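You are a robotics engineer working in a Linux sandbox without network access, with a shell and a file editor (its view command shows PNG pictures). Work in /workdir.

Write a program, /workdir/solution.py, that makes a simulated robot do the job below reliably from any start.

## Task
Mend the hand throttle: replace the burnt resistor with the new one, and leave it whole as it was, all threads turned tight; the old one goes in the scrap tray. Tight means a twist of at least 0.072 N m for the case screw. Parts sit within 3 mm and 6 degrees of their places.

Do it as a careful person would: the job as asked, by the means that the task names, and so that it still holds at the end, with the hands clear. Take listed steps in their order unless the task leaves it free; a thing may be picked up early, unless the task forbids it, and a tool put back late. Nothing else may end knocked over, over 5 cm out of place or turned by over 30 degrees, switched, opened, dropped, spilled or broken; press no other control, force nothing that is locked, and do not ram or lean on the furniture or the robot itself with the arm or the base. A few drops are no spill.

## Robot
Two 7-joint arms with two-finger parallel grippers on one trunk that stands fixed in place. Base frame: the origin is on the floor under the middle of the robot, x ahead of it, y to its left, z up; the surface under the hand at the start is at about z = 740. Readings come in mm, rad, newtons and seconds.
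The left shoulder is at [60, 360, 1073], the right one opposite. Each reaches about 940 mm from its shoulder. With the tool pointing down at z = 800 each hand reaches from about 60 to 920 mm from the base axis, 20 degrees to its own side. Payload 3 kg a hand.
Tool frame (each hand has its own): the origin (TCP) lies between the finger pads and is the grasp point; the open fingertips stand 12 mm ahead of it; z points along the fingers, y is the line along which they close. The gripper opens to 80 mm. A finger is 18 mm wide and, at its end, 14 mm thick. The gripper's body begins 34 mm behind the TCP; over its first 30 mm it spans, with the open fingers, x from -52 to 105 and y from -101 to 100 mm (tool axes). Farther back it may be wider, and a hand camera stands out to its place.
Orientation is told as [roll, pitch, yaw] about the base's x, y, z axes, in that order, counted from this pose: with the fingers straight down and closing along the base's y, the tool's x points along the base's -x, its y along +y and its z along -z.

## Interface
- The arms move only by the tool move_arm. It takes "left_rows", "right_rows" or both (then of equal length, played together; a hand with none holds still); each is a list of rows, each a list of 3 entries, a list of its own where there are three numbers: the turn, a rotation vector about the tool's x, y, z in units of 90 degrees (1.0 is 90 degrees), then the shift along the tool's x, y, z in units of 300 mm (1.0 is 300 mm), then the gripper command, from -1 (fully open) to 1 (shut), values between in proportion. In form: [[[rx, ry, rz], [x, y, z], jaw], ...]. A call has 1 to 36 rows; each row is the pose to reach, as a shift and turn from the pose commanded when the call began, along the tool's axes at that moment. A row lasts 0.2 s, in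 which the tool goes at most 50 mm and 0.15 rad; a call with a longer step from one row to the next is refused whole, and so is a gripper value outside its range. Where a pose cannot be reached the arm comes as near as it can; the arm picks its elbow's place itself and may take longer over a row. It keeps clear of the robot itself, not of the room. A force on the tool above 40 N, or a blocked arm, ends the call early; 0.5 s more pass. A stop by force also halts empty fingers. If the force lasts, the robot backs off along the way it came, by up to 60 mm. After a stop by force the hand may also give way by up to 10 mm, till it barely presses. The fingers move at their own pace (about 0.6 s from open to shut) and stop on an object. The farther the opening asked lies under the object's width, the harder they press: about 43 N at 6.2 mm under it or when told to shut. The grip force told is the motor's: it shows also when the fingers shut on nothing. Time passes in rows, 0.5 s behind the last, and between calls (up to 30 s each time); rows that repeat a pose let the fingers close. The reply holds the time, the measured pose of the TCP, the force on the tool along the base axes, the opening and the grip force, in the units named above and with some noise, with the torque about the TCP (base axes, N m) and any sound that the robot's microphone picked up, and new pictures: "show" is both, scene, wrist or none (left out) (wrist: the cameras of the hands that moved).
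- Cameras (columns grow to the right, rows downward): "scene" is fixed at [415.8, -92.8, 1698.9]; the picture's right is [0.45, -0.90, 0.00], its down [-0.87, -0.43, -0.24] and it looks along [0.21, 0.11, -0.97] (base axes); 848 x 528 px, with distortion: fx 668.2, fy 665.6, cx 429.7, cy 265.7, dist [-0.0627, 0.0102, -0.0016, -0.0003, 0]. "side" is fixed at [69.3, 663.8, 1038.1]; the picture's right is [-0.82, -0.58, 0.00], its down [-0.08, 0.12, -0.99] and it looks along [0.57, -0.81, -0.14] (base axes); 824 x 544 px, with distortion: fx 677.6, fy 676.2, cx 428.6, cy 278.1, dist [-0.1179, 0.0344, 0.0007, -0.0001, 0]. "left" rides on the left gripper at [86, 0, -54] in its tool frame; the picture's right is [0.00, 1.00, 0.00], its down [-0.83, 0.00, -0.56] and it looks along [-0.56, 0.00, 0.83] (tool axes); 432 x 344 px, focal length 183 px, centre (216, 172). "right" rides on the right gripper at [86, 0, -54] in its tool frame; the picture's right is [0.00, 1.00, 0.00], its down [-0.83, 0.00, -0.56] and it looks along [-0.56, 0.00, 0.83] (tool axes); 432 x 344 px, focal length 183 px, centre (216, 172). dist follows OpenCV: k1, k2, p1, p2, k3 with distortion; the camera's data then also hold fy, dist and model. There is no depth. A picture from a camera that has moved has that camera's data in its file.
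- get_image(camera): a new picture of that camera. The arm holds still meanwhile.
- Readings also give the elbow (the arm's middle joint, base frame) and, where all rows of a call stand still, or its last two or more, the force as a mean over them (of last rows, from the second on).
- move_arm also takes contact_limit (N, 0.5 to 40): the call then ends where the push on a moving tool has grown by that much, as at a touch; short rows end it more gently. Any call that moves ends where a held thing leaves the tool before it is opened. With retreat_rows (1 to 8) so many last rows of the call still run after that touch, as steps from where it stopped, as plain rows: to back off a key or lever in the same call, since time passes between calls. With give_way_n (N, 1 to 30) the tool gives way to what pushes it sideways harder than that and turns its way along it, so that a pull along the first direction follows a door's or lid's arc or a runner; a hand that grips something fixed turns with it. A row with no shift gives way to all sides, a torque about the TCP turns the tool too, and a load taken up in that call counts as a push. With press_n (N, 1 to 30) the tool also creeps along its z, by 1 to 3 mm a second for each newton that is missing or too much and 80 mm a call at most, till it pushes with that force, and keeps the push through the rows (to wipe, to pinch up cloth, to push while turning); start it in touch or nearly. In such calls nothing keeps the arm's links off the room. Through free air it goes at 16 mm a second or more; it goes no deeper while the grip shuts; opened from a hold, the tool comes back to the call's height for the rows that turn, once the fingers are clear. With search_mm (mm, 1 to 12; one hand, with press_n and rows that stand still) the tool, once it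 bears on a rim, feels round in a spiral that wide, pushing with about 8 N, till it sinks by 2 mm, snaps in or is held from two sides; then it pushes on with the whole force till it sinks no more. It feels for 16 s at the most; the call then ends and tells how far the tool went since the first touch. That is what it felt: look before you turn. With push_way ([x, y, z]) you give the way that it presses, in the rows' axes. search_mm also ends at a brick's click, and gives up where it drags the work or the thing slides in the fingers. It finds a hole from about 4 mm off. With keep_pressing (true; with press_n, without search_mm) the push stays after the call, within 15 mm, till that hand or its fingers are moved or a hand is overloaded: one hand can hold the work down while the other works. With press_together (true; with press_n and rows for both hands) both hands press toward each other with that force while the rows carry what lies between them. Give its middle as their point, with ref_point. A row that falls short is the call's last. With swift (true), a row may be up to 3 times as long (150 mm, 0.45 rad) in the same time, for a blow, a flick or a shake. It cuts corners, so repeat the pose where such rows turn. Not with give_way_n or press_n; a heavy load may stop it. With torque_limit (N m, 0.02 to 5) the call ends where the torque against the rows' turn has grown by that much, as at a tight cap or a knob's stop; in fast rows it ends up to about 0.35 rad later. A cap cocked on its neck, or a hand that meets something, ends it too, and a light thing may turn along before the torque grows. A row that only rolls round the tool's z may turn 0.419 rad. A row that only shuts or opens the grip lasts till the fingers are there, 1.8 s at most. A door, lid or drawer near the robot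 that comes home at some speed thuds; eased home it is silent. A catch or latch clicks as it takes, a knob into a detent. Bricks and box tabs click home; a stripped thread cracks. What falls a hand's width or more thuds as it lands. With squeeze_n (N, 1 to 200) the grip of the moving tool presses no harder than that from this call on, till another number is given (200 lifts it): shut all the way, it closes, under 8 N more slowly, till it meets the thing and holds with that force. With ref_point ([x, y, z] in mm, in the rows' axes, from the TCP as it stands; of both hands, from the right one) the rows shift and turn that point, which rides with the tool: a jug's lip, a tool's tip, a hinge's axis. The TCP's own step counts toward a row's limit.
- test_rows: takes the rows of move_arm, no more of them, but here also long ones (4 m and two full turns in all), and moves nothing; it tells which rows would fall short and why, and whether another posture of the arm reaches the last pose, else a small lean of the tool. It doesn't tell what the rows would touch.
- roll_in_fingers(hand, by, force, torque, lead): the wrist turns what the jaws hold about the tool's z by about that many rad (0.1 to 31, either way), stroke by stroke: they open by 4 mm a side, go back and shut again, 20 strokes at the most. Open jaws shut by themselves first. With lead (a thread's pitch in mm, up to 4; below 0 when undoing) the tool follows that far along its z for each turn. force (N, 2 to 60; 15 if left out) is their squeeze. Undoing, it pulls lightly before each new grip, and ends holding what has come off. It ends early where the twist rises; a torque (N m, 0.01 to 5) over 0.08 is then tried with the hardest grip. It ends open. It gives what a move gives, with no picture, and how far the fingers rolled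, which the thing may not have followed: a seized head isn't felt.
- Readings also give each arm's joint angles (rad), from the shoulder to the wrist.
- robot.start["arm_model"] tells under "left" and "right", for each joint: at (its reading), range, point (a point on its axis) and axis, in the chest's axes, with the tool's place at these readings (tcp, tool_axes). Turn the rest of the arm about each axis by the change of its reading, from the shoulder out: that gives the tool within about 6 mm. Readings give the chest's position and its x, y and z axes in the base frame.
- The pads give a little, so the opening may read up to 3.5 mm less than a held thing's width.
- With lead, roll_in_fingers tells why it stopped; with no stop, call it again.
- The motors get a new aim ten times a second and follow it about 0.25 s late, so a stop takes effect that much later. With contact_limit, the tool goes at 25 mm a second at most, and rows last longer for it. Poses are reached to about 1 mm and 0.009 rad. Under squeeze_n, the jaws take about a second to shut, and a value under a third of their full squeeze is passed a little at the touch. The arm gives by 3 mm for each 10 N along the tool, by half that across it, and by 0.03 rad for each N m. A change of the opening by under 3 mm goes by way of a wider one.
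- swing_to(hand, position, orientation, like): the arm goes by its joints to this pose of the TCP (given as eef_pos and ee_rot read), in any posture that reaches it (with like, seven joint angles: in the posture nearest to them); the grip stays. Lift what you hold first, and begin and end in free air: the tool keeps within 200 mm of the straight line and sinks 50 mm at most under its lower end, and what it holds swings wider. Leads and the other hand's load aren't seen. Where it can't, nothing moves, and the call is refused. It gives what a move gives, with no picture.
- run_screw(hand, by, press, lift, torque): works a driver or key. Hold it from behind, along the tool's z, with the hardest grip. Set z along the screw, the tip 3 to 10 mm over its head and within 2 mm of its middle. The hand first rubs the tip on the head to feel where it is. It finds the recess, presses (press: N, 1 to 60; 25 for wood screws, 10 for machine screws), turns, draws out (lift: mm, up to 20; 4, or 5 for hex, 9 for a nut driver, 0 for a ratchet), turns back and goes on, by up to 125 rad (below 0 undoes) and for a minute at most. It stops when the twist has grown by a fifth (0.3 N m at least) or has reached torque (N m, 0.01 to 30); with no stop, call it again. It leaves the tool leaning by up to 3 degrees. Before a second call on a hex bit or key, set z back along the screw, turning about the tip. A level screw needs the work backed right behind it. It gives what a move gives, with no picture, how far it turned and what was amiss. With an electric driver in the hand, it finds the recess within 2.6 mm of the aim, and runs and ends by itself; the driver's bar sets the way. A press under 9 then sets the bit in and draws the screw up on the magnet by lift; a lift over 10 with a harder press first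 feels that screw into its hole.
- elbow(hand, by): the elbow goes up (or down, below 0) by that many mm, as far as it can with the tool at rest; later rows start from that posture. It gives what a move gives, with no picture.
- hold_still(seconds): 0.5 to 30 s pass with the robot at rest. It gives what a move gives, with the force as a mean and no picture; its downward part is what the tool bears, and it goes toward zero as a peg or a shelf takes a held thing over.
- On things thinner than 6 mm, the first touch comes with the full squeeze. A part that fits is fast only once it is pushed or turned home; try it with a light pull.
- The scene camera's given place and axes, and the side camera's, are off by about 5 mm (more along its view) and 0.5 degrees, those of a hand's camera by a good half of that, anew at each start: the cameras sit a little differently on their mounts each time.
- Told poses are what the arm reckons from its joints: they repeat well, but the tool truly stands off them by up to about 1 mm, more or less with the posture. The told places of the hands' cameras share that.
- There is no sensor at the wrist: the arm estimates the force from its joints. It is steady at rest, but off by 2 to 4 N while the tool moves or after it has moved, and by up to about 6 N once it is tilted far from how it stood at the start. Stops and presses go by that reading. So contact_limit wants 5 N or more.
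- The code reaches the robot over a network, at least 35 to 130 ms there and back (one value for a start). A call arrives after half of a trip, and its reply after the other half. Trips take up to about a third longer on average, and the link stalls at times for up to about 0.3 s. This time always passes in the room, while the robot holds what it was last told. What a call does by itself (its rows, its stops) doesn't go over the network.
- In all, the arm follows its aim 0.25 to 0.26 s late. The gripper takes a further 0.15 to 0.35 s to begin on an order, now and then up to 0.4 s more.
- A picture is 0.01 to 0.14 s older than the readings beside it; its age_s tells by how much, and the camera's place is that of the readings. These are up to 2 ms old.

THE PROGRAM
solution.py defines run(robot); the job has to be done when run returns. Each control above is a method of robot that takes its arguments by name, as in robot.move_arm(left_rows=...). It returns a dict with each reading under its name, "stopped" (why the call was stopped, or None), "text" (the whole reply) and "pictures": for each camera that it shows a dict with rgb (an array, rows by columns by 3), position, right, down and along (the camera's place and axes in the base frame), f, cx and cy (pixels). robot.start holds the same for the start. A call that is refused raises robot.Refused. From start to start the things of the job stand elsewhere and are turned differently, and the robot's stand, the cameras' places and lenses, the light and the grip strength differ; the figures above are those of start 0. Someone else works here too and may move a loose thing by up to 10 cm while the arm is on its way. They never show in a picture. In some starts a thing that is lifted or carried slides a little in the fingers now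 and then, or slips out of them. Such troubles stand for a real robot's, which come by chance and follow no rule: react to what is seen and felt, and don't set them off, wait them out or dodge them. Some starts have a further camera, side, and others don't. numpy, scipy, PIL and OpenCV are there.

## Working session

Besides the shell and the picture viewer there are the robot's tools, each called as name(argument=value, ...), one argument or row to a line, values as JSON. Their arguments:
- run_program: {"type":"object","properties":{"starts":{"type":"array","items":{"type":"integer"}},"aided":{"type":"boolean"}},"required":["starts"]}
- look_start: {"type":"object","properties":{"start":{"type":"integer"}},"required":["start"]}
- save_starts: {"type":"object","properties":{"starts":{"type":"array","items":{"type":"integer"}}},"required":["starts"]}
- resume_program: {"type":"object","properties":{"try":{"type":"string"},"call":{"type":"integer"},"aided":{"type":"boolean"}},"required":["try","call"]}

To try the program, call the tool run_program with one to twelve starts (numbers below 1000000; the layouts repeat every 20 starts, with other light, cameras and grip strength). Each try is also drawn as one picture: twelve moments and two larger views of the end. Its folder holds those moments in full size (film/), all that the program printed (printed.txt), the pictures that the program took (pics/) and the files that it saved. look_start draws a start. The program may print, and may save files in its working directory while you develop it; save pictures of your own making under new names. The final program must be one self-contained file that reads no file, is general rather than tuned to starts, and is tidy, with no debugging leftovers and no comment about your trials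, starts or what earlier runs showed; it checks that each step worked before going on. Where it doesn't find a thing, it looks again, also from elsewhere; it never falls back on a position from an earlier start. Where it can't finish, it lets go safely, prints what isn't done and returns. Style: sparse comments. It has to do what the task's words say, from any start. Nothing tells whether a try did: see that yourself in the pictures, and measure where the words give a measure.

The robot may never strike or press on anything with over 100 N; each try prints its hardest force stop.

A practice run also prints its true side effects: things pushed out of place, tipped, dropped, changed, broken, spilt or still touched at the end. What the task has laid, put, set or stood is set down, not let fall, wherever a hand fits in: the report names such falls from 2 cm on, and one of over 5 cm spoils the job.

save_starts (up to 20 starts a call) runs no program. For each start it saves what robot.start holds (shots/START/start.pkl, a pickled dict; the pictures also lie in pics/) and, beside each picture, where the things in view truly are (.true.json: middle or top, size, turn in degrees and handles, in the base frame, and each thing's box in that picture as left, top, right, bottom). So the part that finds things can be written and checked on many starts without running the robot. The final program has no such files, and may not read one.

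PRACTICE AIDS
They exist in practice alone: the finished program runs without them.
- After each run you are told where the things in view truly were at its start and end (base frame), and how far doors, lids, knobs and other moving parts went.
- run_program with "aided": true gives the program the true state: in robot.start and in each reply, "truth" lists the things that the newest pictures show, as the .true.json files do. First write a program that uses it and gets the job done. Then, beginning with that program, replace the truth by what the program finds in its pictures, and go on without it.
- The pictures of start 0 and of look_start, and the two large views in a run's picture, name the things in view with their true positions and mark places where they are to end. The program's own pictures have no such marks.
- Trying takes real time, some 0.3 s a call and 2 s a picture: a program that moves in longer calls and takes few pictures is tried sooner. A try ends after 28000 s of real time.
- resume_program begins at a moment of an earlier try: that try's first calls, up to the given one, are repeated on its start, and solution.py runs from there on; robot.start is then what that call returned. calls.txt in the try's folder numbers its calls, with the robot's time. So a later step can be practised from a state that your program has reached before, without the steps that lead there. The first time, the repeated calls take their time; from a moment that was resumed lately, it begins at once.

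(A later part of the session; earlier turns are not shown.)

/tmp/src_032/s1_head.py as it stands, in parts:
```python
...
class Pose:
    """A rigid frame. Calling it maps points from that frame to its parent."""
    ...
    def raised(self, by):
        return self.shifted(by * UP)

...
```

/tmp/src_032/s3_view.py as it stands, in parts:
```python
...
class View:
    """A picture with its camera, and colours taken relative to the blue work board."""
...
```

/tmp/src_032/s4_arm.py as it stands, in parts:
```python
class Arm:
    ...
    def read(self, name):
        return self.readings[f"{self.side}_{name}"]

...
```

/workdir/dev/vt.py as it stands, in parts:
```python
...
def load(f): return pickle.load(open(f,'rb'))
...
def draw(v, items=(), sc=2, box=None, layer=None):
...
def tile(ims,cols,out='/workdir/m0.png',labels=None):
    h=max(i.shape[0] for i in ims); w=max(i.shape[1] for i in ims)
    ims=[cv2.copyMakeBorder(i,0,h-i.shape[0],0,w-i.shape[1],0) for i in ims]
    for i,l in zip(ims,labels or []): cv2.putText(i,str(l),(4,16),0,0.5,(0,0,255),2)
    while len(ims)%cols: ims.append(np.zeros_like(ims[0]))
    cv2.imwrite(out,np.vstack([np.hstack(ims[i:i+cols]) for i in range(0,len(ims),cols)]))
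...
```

```bash
cd /workdir; cat src/s4_arm.py; cat dev/t31.py dev/vt.py; sed -n 20,110p runs/033_start72/calls.txt | cut -c1-150
```

```text
class Arm:
    """One arm with its camera. Heights count from the board as this arm has felt it."""

    def __init__(self, robot, readings, posts, side):
        self.robot, self.readings, self.posts, self.side = robot, readings, posts, side
        self.sign = 1 if side == "left" else -1
        self.model = robot.start["arm_model"][side]
        self.floor = BOARD_TOP
        self.trim = np.zeros(6)
        self.aim = self.pose
        self.jaw = 1 - min(self.opening, 80) / 40
        self.load = self.held = None
        self.width = self.strength = 0.0

    def read(self, name):
        return self.readings[f"{self.side}_{name}"]

    @property
    def opening(self):
        return self.read("opening")

    @property
    def pose(self):
        rotation = Rotation.from_euler("xyz", self.read("ee_rot")).as_matrix()
        return Pose(self.read("eef_pos"), rotation @ FINGERS_DOWN).raised(-self.floor)

    @property
    def shoulder(self):
        chest = Pose(self.readings["chest position"], np.transpose(self.readings["chest axes"]))
        return chest(self.model["point"][0]) - self.floor * UP

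    def bearing(self, tool):
        return np.degrees(np.arctan2(*(tool.p - self.shoulder)[1::-1]))

    def winding(self, tool):
        """How far a tool pose turns the last joint from the middle of its range, in degrees."""
        return wrap(attitude(tool)[2] - self.bearing(tool) + self.sign * 52)

    def spare(self, tool):
        """By how many mm a tool pose is within reach."""
        axis = tool.R[:, 2]
        to_flange = tool.p - 207 * axis - self.shoulder
        along = to_flange @ axis
        return 719 - np.hypot(along, length(to_flange - along * axis) - 88)

    def reaches(self, tool):
        return self.spare(tool) > 8 and abs(self.winding(tool)) < 140

    def within_reach(self, tool, spare=20):
        """The pose drawn toward the shoulder as far as needed."""
        inward = (self.shoulder - tool.p) * (1, 1, 0)
        return tool.shifted(inward / length(inward) * 1.1 * max(0.0, spare - self.spare(tool)))

    def roll_room(self):
        """How far the tool can still roll backward (below 0) and forward, in rad."""
        low, high = self.model["range"][6]
        angle = self.read("joint angles")[6]
        return sorted((self.sign * (angle - high + 0.15), self.sign * (angle - low - 0.15)))

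    def call(self, name, **arguments):
        reply = getattr(self.robot, name)(**arguments)
        self.readings.update(reply)
        return reply["stopped"]

    def tool(self, name, **arguments):
        """Runs one of the robot's own routines with this hand."""
        stopped = self.call(name, hand=self.side, **arguments)
        self.aim = self.pose
        return stopped

    def play(self, rows, **options):
        """Plays rows of (turn in rad, shift in mm, jaw) and keeps track of the commanded pose."""
        scaled = [[(np.array(spin) * 2 / np.pi).tolist(), (np.array(shift) / 300).tolist(), float(jaw)]
                  for spin, shift, jaw in rows]
        stopped = self.call("move_arm", **{f"{self.side}_rows": scaled}, **options)
        spin, shift, self.jaw = rows[-1]
        end = self.aim * Pose(shift, turn(np.degrees(spin)))
        if not stopped:
            self.aim = end
        elif "row's line" in stopped:
            way = (end.p - self.aim.p) / max(length(shift), 1e-6)
            self.aim = self.aim.shifted(way * ((self.pose.p - self.aim.p) @ way))
        else:
            self.aim = self.pose
        if self.load and not self.holds():
            raise Miss(f"the {self.load.name} slipped out of the fingers")
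        return stopped

    def holds(self):
        return self.load is not None and self.opening > self.width - 3.5

    def move(self, *poses, pace=45, **options):
        """Goes through the poses in straight lines. Returns why it was stopped, if it was."""
        here = np.concatenate([self.aim.p, attitude(self.aim)])
        wound = self.bearing(self.aim) + self.sign * np.degrees(self.read("joint angles")[6])
        here[5] = wound + wrap(here[5] - wound)
        path = [here]
        for pose in poses:
            there = np.concatenate([pose.p, attitude(pose)])
            if abs(wrap(there[5] - path[-1][5])) < 20:
                there[5] = path[-1][5] + wrap(there[5] - path[-1][5])
            else:
                there[5] = self.bearing(pose) - self.sign * 52 + self.winding(pose)
            change = there - path[-1]
            steps = int(max(length(change[:3]) / pace, length(change[3:]) / 8)) + 1
            path += list(path[-1] + np.outer(np.arange(1, steps + 1) / steps, change))
        while len(path) > 1:
            count = sum(np.cumprod([abs(state[5] - path[0][5]) < 165 for state in path[1:37]]))
            steps = [self.aim.inverse * downward(state[:3], state[5], state[3:5]) for state in path[1:count + 1]]
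            stopped = self.play([(step.spin, step.p, self.jaw) for step in steps], **options)
            if stopped:
                return stopped
            path = path[count:]
        return None

    def go(self, *poses, pace=45):
        """A move through free air, which has to arrive."""
        stopped = self.move(*poses, pace=pace)
        miss = self.aim.inverse * self.pose
        share = 1.0 if length(miss.p) > 3 else 0.15
        self.aim = self.aim.nudged(share * np.concatenate([miss.p, np.degrees(miss.spin)]))
        if stopped:
            raise Miss(f"the {self.side} arm was stopped: {stopped}")

    def headroom(self, start, end):
        """The height at which first the palm and then the fingers pass over the upright screwdriver."""
        gap = min(distance_to(Pose(place), self.posts) for place in np.linspace(start.p, end.p, 30))
        return 0 if gap > 135 else DRIVER_TOP - 27 if gap > 95 else DRIVER_TOP + 20

    def travel(self, target, height=60, pace=45):
        """Up, across at no less than the height, and down."""
        start = self.aim
        if not self.load and length((target.p - start.p)[:2]) > 260:
            height = max(height, 130)
        height = max(height, start.p[2], target.p[2], self.headroom(start, target))
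        corners = [pose.raised(height - pose.p[2]) for pose in (start, target) if pose.p[2] < height - 1]
        self.go(*(self.within_reach(corner, 2) for corner in corners), target, pace=pace)

    def park(self):
        """Takes the hand out of the way, and there brings back the elbow, which creeps sideways in work."""
        place = downward(self.shoulder * (1, 1, 0) + (360, self.sign * 30, 250))
        if length(place.p - self.aim.p) < 20:
            return
        self.travel(place, 150)
        joints = list(self.read("joint angles"))
        if abs(joints[2]) > 0.1 and length(place.p - self.pose.p) < 20 and not self.load:
            bearing = float(np.radians(self.bearing(place)))
            joints[6] += bearing - joints[0] - joints[2]
            joints[0], joints[2], joints[4] = bearing, 0.0, 0.0
            with suppress(self.robot.Refused):
                self.tool("swing_to", position=self.read("eef_pos"), orientation=self.read("ee_rot"), like=joints)

    def feel(self, target, expected=0.0):
        """Goes slowly to the target or a touch. Returns how far short of the target the tool is.

        A stop earlier than expected counts only if it comes twice at the same place.
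        """
        way = (target.p - self.aim.p) / max(length(target.p - self.aim.p), 1e-6)
        short = np.inf
        for _ in range(5):
            before = short
            stopped = self.move(target, pace=2.2, contact_limit=6)
            short = (target.p - self.pose.p) @ way
            if not stopped or short < expected or before - short < 0.6:
                break
        return short

    def steer(self, target):
        """The target, set off against the sideways error that the arm shows at present."""
        return target.shifted(((self.aim.p - self.pose.p) * (1, 1, 0)).clip(-1, 1))

    def touch(self, target, doubt=3.0):
        """The height by which the fingertips meet something above (+) or below (-) the target."""
        self.go(target.raised(doubt + 2))
        short = self.feel(target.raised(-doubt - 3), expected=doubt + 4)
        return short - doubt - 3

    def grip(self, opening, **options):
        self.play([((0, 0, 0), (0, 0, 0), 1 - opening / 40)], **options)

    def open_on_the_way(self, opening):
        self.jaw = 1 - opening / 40

    def roll(self, angle):
        steps = int(abs(angle) / 0.41) + 1
        return self.play([((0, 0, angle * k / steps), (0, 0, 0), self.jaw) for k in range(1, steps + 1)])

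    def stroke(self, angle, sink, back=True):
        """Shuts on a screw head, rolls and sinks with it, lets go and rolls back."""
        steps, loose = int(abs(angle) / 0.415) + 1, self.jaw
        rows = [((0, 0, angle * k / steps), (0, 0, sink * k / steps), 1) for k in (*range(steps + 1), steps)]
        rows += [((0, 0, angle * k / steps), (0, 0, sink), loose) for k in range(steps, -1 if back else steps - 1, -1)]
        return self.play(rows, squeeze_n=200)

    def rock(self):
        """Shuts on a screw head, bears down a little, and rolls it forth and further back."""
        steps = (0, 1, 2, 3, 4, 4, *range(3, -4, -1))
        self.grip(0, squeeze_n=200)
        self.play([((0, 0, 0.41 * step), (0, 0, 1.0), 1) for step in steps])

    def pinch(self, tool, width, margin=MARGIN):
        """Comes down on either side of a thing and shuts on it."""
        axis, self.width = tool.R[:, 2], width
        self.open_on_the_way(width + margin)
        self.travel(tool.shifted(-30 * axis), 55)
        self.go(tool.shifted(-15 * axis))
        if self.feel(self.steer(tool)) > 2.5:
            raise Miss("the fingers met something on their way down")
        self.grip(0, squeeze_n=200)
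        if abs(self.opening - width) > 1.5 + 0.08 * width:
            raise Miss("the fingers did not close on what they should")
        self.width = self.opening
        self.strength = max(self.strength, self.read("grip_force"))

    def let_go(self, rise=25):
        """Opens a little and draws back along the fingers."""
        self.load = None
        if self.jaw == 1:
            self.grip(max(self.opening, self.width) + MARGIN)
        self.go(self.aim.shifted(-rise * self.aim.R[:, 2]), pace=10)

    def look(self):
        picture = self.robot.get_image(camera=self.side)["pictures"][self.side]
        return View(picture, self.floor, self.trim, self.pose, self.opening)

    def look_at(self, point, yaw=0.0, height=70, ahead=25, aside=0):
        """Takes a picture of a point from above, with the fingers out of its way."""
        self.open_on_the_way(80)
        tool = self.within_reach(downward((point[0], point[1], height), yaw) * Pose((-ahead, aside, 0)))
        self.travel(tool.raised(max(0, self.headroom(tool, tool) - height)))
        return self.look()


exec(open('/workdir/dev/vt.py').read())
import re
class R: pass
def job_for(run,n):
    r=R(); r.start=load('/workdir/shots/%d/start.pkl'%(int(run.split('start')[1])%20)); j=Job(r)
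    for l in open(f'/workdir/runs/{run}/log.txt'):
        m=re.match(r"  FIT see_case\S* \['(case|throttle)'\] \[(\d+)\] \[(.*?)\] r\S+ p\S+ y(\S+) m(\S+)",l)
        if m and int(m[2])<=n and float(m[5])>.5: j.case=level([float(x) for x in m[3].split()],float(m[4]))
    return j
if __name__=='__main__':
    run='031_start46'; j=job_for(run,248); j.views=[getv(run,246),getv(run,248)]
    pose=level((826.79,-187.99,6.4),144.84); failed=[]
    for k in range(6):
        g=j.choose_grip(j.right,NEW,pose,failed); failed.append(g.tool); print(pose.inverse(g.tool.p),attitude(g.tool),g.width)
    j.views=[getv(run,226),getv(run,228)]; pose=level((850.56,-204.32,6.4),159.33)
    g=j.choose_grip(j.right,NEW,pose,[]); print(pose.inverse(g.tool.p),attitude(g.tool),g.width)
import pickle, sys, glob, os
ns={}
for f in sorted(glob.glob('/workdir/src/s[0-9]_*.py')):
    exec(compile(open(f).read(), f, 'exec'), globals())
np.set_printoptions(precision=2, suppress=True, linewidth=160)
def load(f): return pickle.load(open(f,'rb'))
def oldview(f, trim):
    d=load('/workdir/runs/'+f+'.pkl'); v=View(d['pic'],0,trim,Pose(d['p'],d['R']),float(d['op'])); v.d=d; v.tool=Pose(d['p'],d['R']); return v
def draw(v, items=(), sc=2, box=None, layer=None):
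    im=np.ascontiguousarray(v.picture['rgb'][:,:,::-1]) if layer is None else cv2.cvtColor((v.colour(layer)*255).astype(np.uint8),cv2.COLOR_GRAY2BGR)
    im=cv2.resize(im,None,fx=sc,fy=sc,interpolation=cv2.INTER_CUBIC)
    cs,_=cv2.findContours(cv2.resize((v.clear>0.5).astype(np.uint8),None,fx=sc,fy=sc,interpolation=0),cv2.RETR_LIST,cv2.CHAIN_APPROX_NONE); cv2.drawContours(im,cs,-1,(255,128,0),1)
    allp=[]
    for model,pose in items:
        for pts,px,n,c in silhouette(v,model,pose):
            o,w=find_edges(v,px,n,c,2); allp.append(px)
            for a,b,k in zip(px,px+o[:,None]*n,w):
                cv2.circle(im,tuple(((a+.5)*sc-.5).round().astype(int)),1 if sc>2 else 0,(255,0,255),-1)
                if k>.3: cv2.circle(im,tuple(((b+.5)*sc-.5).round().astype(int)),0,(0,255,255),-1)
    if box=='auto' and allp:
        c=(np.vstack(allp).min(0)+np.vstack(allp).max(0))/2*sc; c=np.clip(c,200,np.array(im.shape[1::-1])-200).astype(int)
        im=im[c[1]-200:c[1]+200,c[0]-200:c[0]+200]
    return np.ascontiguousarray(im)
def tile(ims,cols,out='/workdir/m0.png',labels=None):
    h=max(i.shape[0] for i in ims); w=max(i.shape[1] for i in ims)
    ims=[cv2.copyMakeBorder(i,0,h-i.shape[0],0,w-i.shape[1],0) for i in ims]
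    for i,l in zip(ims,labels or []): cv2.putText(i,str(l),(4,16),0,0.5,(0,0,255),2)
    while len(ims)%cols: ims.append(np.zeros_like(ims[0]))
    cv2.imwrite(out,np.vstack([np.hstack(ims[i:i+cols]) for i in range(0,len(ims),cols)]))
def hull_dist(px_corners, q):
    h=px_corners[cv2.convexHull(px_corners.astype(np.float32),returnPoints=False)[:,0]]
    e=np.roll(h,-1,0)-h; n=e[:,::-1]*(1,-1)/(np.linalg.norm(e,axis=1)[:,None]+1e-9); n*=np.sign(np.sum(n*(h-h.mean(0))))
    return (q@n.T-np.sum(h*n,1)).max(1)
def refine(build, x0, sig, iters=(4,3,2,2)):
    """build(x)-> list of (view, model, pose, trim)"""
    x0=np.array(x0,float); x=x0.copy(); sig=np.array(sig,float)
    for r in iters:
        E=[]
        for j,(v,model,pose,trim) in enumerate(build(x)):
            if trim is not None: v.trim=trim
            for k in range(len(model)):
                mk=[(c,col if i==k else None) for i,(c,col) in enumerate(model)]
                for pts,px,n,c in silhouette(v,mk,pose):
                    o,w=find_edges(v,px,n,c,r); E.append((j,k,px+o[:,None]*n,w))
        def f(x):
            B=build(x)
            return np.concatenate([np.arcsinh(2*hull_dist(B[j][0].project(B[j][2](B[j][1][k][0]),B[j][3]),q))*w for j,k,q,w in E]+[(x-x0)/sig])
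        s=least_squares(f,x,loss='soft_l1',max_nfev=15,diff_step=None); x=s.x
    print('cost',s.cost/len(s.fun))
    return x
def rectv(v,P,x0,x1,y0,y1,z,s=10,grid=5):
    X,Y=np.meshgrid(np.arange(x0,x1,1/s),np.arange(y0,y1,1/s),indexing='ij')
    uv=v.project(P(np.stack([X,Y,np.full_like(X,z)],-1))).astype(np.float32)
    im=cv2.remap(np.ascontiguousarray(v.picture['rgb'][:,:,::-1]),uv[...,0],uv[...,1],cv2.INTER_CUBIC)
    if grid:
        for x in range(int(np.ceil(x0/grid))*grid,int(x1),grid):
            cv2.putText(im,str(x),(0,int((x-x0)*s)+4),0,0.35,(0,255,255),1)
            for y in range(int(np.ceil(y0/grid))*grid,int(y1),grid): cv2.circle(im,(int(round((y-y0)*s)),int(round((x-x0)*s))),1,(255,0,255),-1)
        for y in range(int(np.ceil(y0/grid))*grid,int(y1),grid): cv2.putText(im,str(y),(int((y-y0)*s)-8,10),0,0.35,(0,255,255),1)
    return im
_VC={}
def getv(run,n):
    if run not in _VC: _VC[run]=load(f'/workdir/runs/{run}/views.pkl')
    d=[x for x in _VC[run] if x['n']==n][0]
    pic=dict(d['cam'],rgb=cv2.imread(f'/workdir/runs/{run}/v{n:03d}.png')[:,:,::-1])
    v=View(pic,d['floor'],d['trim'].copy(),Pose(d['p'],d['R']),d['op']); v.truth={t['name']:t for t in d['truth']}; v.d=d; v.n=n; return v
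def views_of(run,who=''):
    if run not in _VC: _VC[run]=load(f'/workdir/runs/{run}/views.pkl')
    return [x['n'] for x in _VC[run] if who in x['who']]
def crop(v,items,half=45,sc=5,layer=None):
    im=draw(v,items,sc,None,layer); model,pose=items[0]
    c=v.project(pose(np.vstack([p for p,_ in model]))); c=((c.min(0)+c.max(0))/2*sc).astype(int); h=half*sc
    im=cv2.copyMakeBorder(im,h,h,h,h,0); c=c.clip(0,np.array(im.shape[1::-1])-2*h); return im[c[1]:c[1]+2*h,c[0]:c[0]+2*h].copy()
def fm(P): return "%s y%.1f lean%.1f"%(P.p,P.yaw,P.lean)
20 41.5 s move_arm
21 42.3 s move_arm
22 44.1 s move_arm
23 44.9 s move_arm
24 49.9 s move_arm
25 50.7 s move_arm
26 50.8 s get_image
27 53.7 s move_arm
28 53.8 s get_image
29 58.2 s move_arm
30 58.3 s get_image
31 60.5 s move_arm
32 60.5 s get_image
33 63.4 s move_arm
34 63.4 s get_image
35 66.9 s move_arm
36 66.9 s get_image
37 69.9 s move_arm
38 70.0 s get_image
39 72.6 s move_arm
40 72.6 s get_image
41 74.3 s move_arm
42 75.1 s move_arm
43 76.8 s move_arm
44 77.6 s move_arm
45 78.8 s move_arm
46 79.5 s move_arm
47 81.3 s move_arm
48 82.0 s move_arm
49 84.6 s move_arm
50 85.8 s move_arm
51 86.6 s move_arm
52 87.5 s move_arm
53 94.7 s move_arm
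54 102.1 s move_arm
55 109.2 s move_arm
56 116.6 s move_arm
57 124.1 s move_arm
58 131.3 s move_arm
59 138.1 s move_arm
60 145.1 s move_arm
61 152.2 s move_arm
62 154.6 s move_arm
63 155.4 s move_arm
64 156.1 s move_arm
65 157.3 s move_arm
66 158.1 s move_arm
67 159.5 s move_arm
68 160.7 s move_arm
69 161.4 s move_arm
70 162.6 s move_arm
71 163.8 s move_arm
72 164.6 s move_arm
73 165.6 s move_arm
74 166.7 s move_arm
75 169.9 s move_arm
76 171.1 s move_arm
77 171.8 s move_arm
78 173.8 s move_arm
79 174.0 s get_image
80 175.2 s move_arm
81 176.0 s move_arm
82 177.6 s move_arm
83 178.4 s move_arm
84 179.8 s move_arm
85 180.5 s move_arm
86 182.3 s move_arm
87 183.1 s move_arm
88 185.7 s move_arm
89 186.9 s move_arm
90 187.7 s move_arm
91 188.6 s move_arm
92 195.4 s move_arm
93 202.0 s move_arm
94 208.7 s move_arm
95 215.6 s move_arm
96 222.3 s move_arm
97 229.3 s move_arm
98 236.1 s move_arm
99 242.8 s move_arm
100 247.2 s move_arm
101 248.0 s move_arm
102 248.8 s move_arm
103 249.9 s move_arm
104 250.7 s move_arm
105 252.1 s move_arm
106 253.2 s move_arm
107 254.0 s move_arm
108 256.0 s move_arm
109 257.1 s move_arm
110 257.9 s move_arm
```

```bash
cd /workdir; ls runs/033_start72/pics | grep png | tr '\n' ' '; python3 - <<'E'
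import cv2,numpy as np,glob
fs=sorted(glob.glob('runs/033_start72/pics/*left.png'))
fs=[f for f in fs if 140<=int(f.split('/')[-1][:3])<=215]
ims=[]
for f in fs[:20]:
    im=cv2.imread(f); cv2.putText(im,f.split('/')[-1][:3],(4,16),0,.6,(0,0,255),2); ims.append(im)
while len(ims)%4: ims.append(np.zeros_like(ims[0]))
cv2.imwrite('m0.png',np.vstack([np.hstack(ims[i:i+4]) for i in range(0,len(ims),4)]))
E
```

```text
000_left.png 000_right.png 000_scene.png 000_side.png 004_left.png 015_right.png 017_right.png 020_right.png 022_right.png 033_left.png 035_left.png 038_left.png 040_left.png 043_left.png 045_left.png 048_left.png 050_left.png 102_left.png 147_left.png 149_left.png 151_left.png 153_left.png 156_left.png 163_left.png 165_left.png 172_left.png 174_left.png 181_left.png 184_left.png 186_left.png 188_left.png 190_left.png 198_left.png 204_left.png 206_left.png 214_left.png 216_left.png 218_left.png 220_left.png 222_left.png 230_left.png 236_left.png 238_left.png 246_left.png 248_left.png 250_left.png 252_left.png 254_left.png 262_left.png 268_left.png 270_left.png 277_left.png 279_left.png 282_left.png 284_left.png 286_left.png 293_left.png 299_left.png 302_left.png 310_left.png 312_left.png 314_left.png 316_left.png 318_left.png 326_left.png 329_left.png 331_left.png 338_left.png 340_left.png 343_left.png 345_left.png 347_left.png 354_left.png 357_left.png 359_left.png 367_left.png 369_left.png 371_left.png 373_left.png 375_left.png 382_left.png 389_left.png 391_left.png 398_left.png 400_left.png 402_left.png 404_left.png 406_left.png 414_left.png 420_left.png 422_left.png 429_left.png 431_left.png 433_left.png 435_left.png 438_left.png 445_left.png 451_left.png 453_left.png 
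```

View /workdir/m0.png

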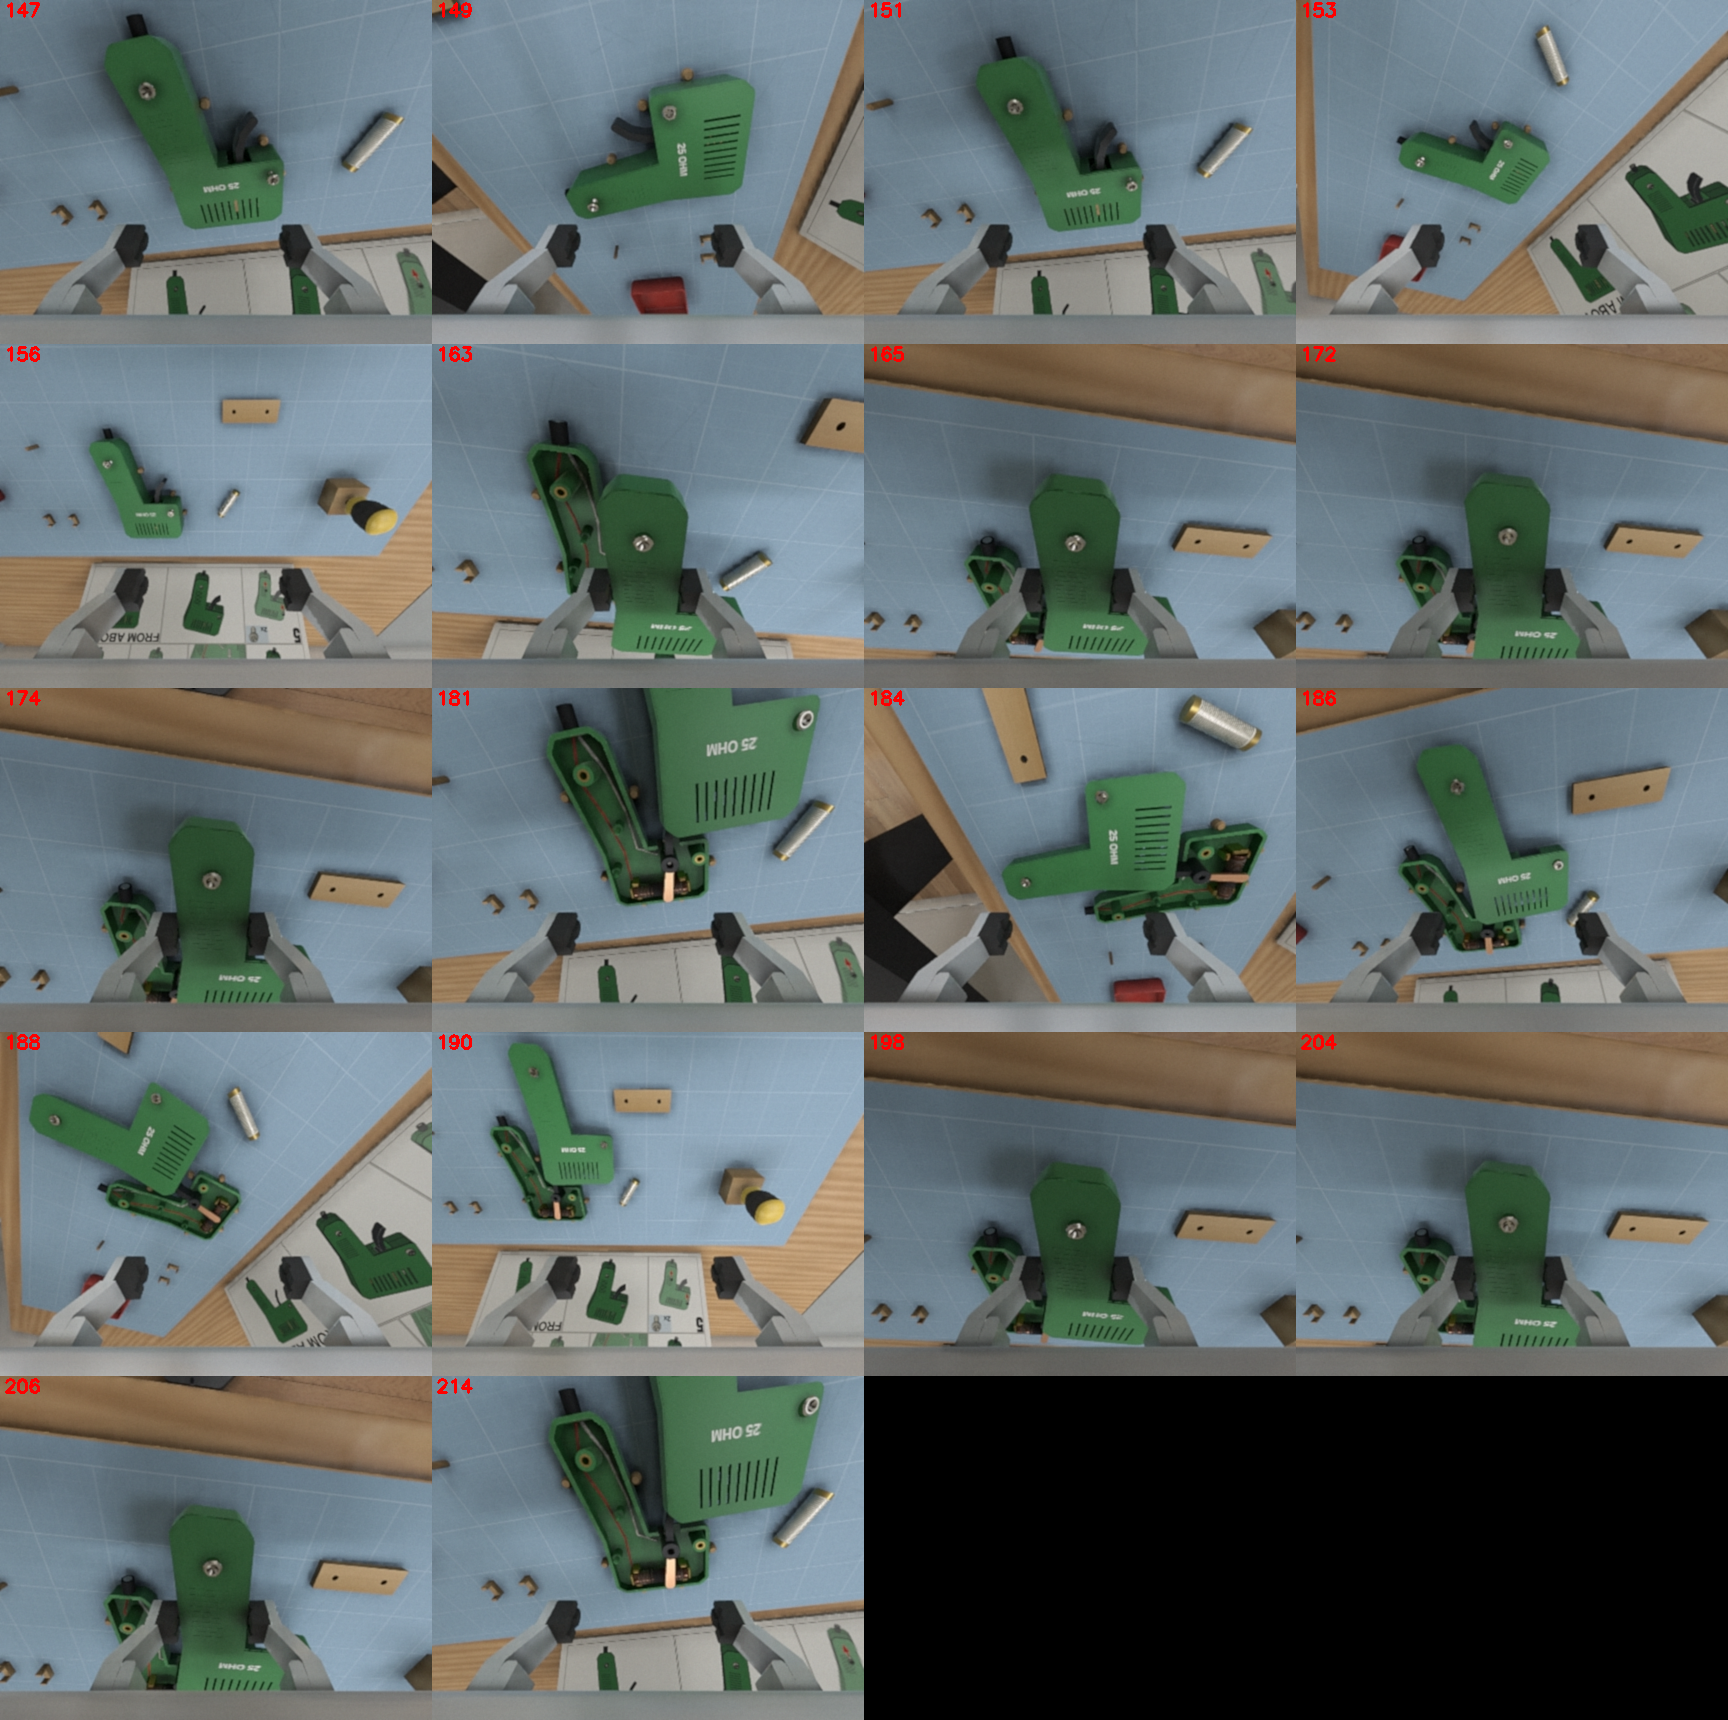

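```bash
cd /workdir; cat runs/033_start72/pics/156_left.json | head -c 900; echo; cat > dev/t72.py <<'E'
exec(open('/workdir/dev/vt.py').read())
import json
def picv(run,n,side='left',floor=746.0,op=80):
    d=json.load(open(f'/workdir/runs/{run}/pics/{n:03d}_{side}.json'))
    d['rgb']=cv2.imread(f'/workdir/runs/{run}/pics/{n:03d}_{side}.png')[:,:,::-1]
    u,_,vt=np.linalg.svd(np.array([d[k] for k in ("right","down","along")]).T)
    cam=Pose(d['position'],u@vt).raised(-floor)
    mount=Pose((86,0,-54),np.array([[0,1,0],[-.829,0,-.559],[-.559,0,.829]]).T)
    return View(d,floor,None,cam*mount.inverse,op)
if __name__=='__main__':
    vs=[picv('033_start72',n) for n in (151,153,156)]
    tile([draw(v,sc=1.5 and 2,layer='board') for v in vs[1:]],2)
E
python3 dev/t72.py; ls runs/033_start98/pics | grep png | tr '\n' ' '
```

```text
{"position": [485.8, 177.1, 1001.5], "right": [0.0054, 1.0, -0.0004], "down": [0.8252, -0.0042, 0.5648], "along": [0.5648, -0.0033, -0.8252], "f": 183.0, "cx": 216.0, "cy": 172.0, "age_s": 0.107}
000_left.png 000_right.png 000_scene.png 000_side.png 004_left.png 015_right.png 017_right.png 020_right.png 022_right.png 033_left.png 035_left.png 038_left.png 040_left.png 043_left.png 045_left.png 048_left.png 050_left.png 101_left.png 146_left.png 148_left.png 150_left.png 152_left.png 155_left.png 162_left.png 164_left.png 172_left.png 174_left.png 176_left.png 178_left.png 187_left.png 189_left.png 191_left.png 194_left.png 196_left.png 205_left.png 207_left.png 217_left.png 219_left.png 221_left.png 224_right.png 226_right.png 229_right.png 232_left.png 234_left.png 236_left.png 238_left.png 240_left.png 248_left.png 258_right.png 260_right.png 267_right.png 275_right.png 277_right.png 279_right.png 283_left.png 285_left.png 288_left.png 290_left.png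 292_left.png 300_left.png 311_left.png 313_left.png 315_left.png 323_left.png 325_left.png 336_left.png 339_left.png 341_left.png 347_left.png 349_left.png 351_left.png 359_left.png 362_left.png 364_left.png 368_left.png 378_left.png 381_left.png 383_left.png 391_left.png 393_left.png 395_left.png 397_left.png 406_left.png 408_left.png 410_left.png 416_left.png 418_left.png 420_left.png 429_left.png 432_left.png 434_left.png 441_left.png 449_left.png 451_left.png 453_left.png 464_left.png 498_left.png 531_left.png 533_left.png 536_left.png 538_left.png 545_left.png 550_left.png 560_left.png 569_left.png 571_left.png 580_left.png 582_left.png 584_left.png 586_left.png 
```

View /workdir/m0.png

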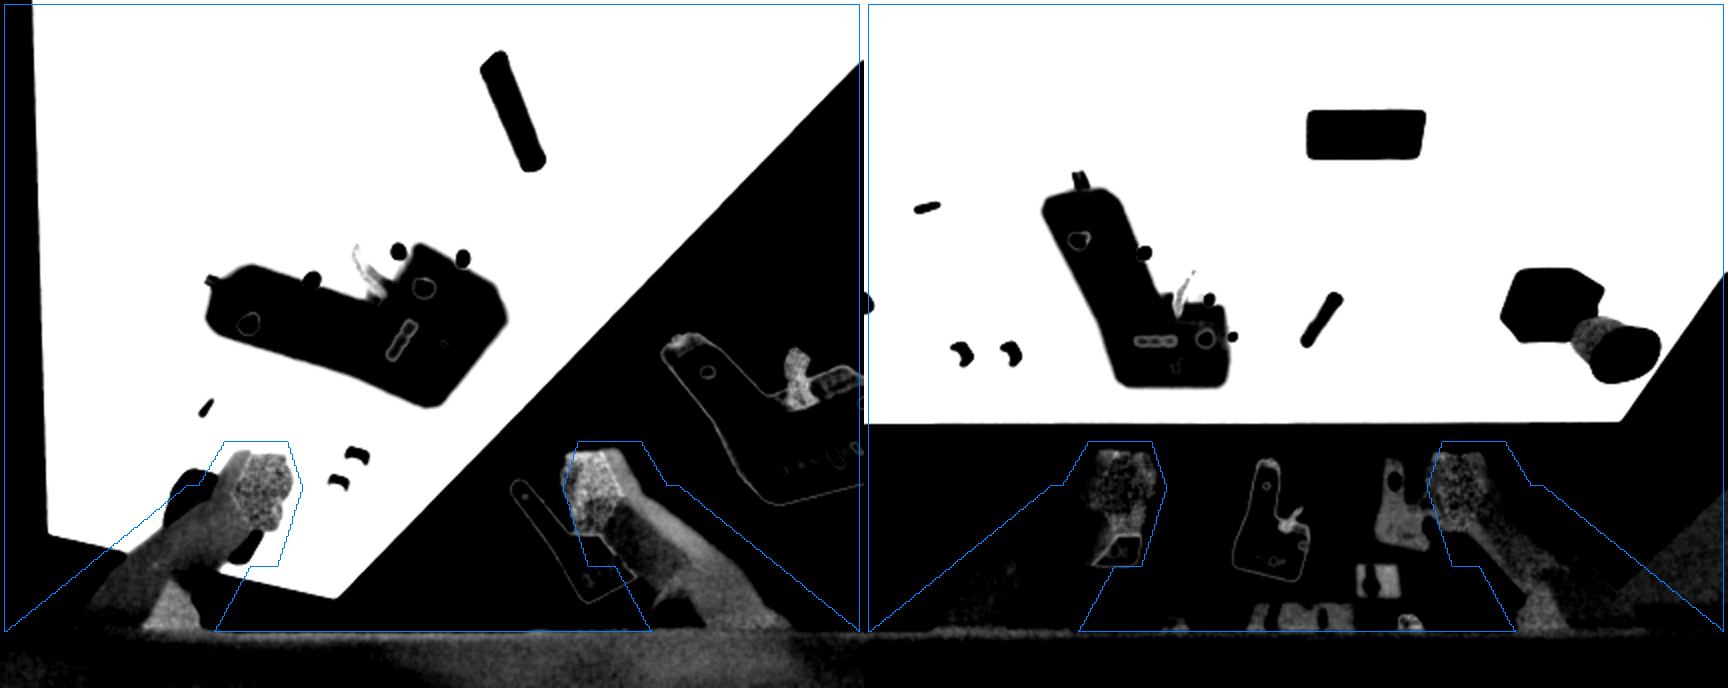

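```bash
cd /workdir; cat > dev/pm.py <<'E'
import cv2,numpy as np,glob,sys
run,a,b=sys.argv[1],int(sys.argv[2]),int(sys.argv[3]); cols=int(sys.argv[4]) if len(sys.argv)>4 else 5
fs=sorted(glob.glob(f'/workdir/runs/{run}/pics/*.png'))
fs=[f for f in fs if a<=int(f.split('/')[-1][:3])<=b]
ims=[]
for f in fs[:30]:
    im=cv2.resize(cv2.imread(f),(360,287)); cv2.putText(im,f.split('/')[-1][:5],(4,16),0,.6,(0,0,255),2); ims.append(im)
while len(ims)%cols: ims.append(np.zeros_like(ims[0]))
cv2.imwrite('/workdir/m0.png',np.vstack([np.hstack(ims[i:i+cols]) for i in range(0,len(ims),cols)]))
E
python3 dev/pm.py 033_start98 310 453
```

```text
(no output)
```

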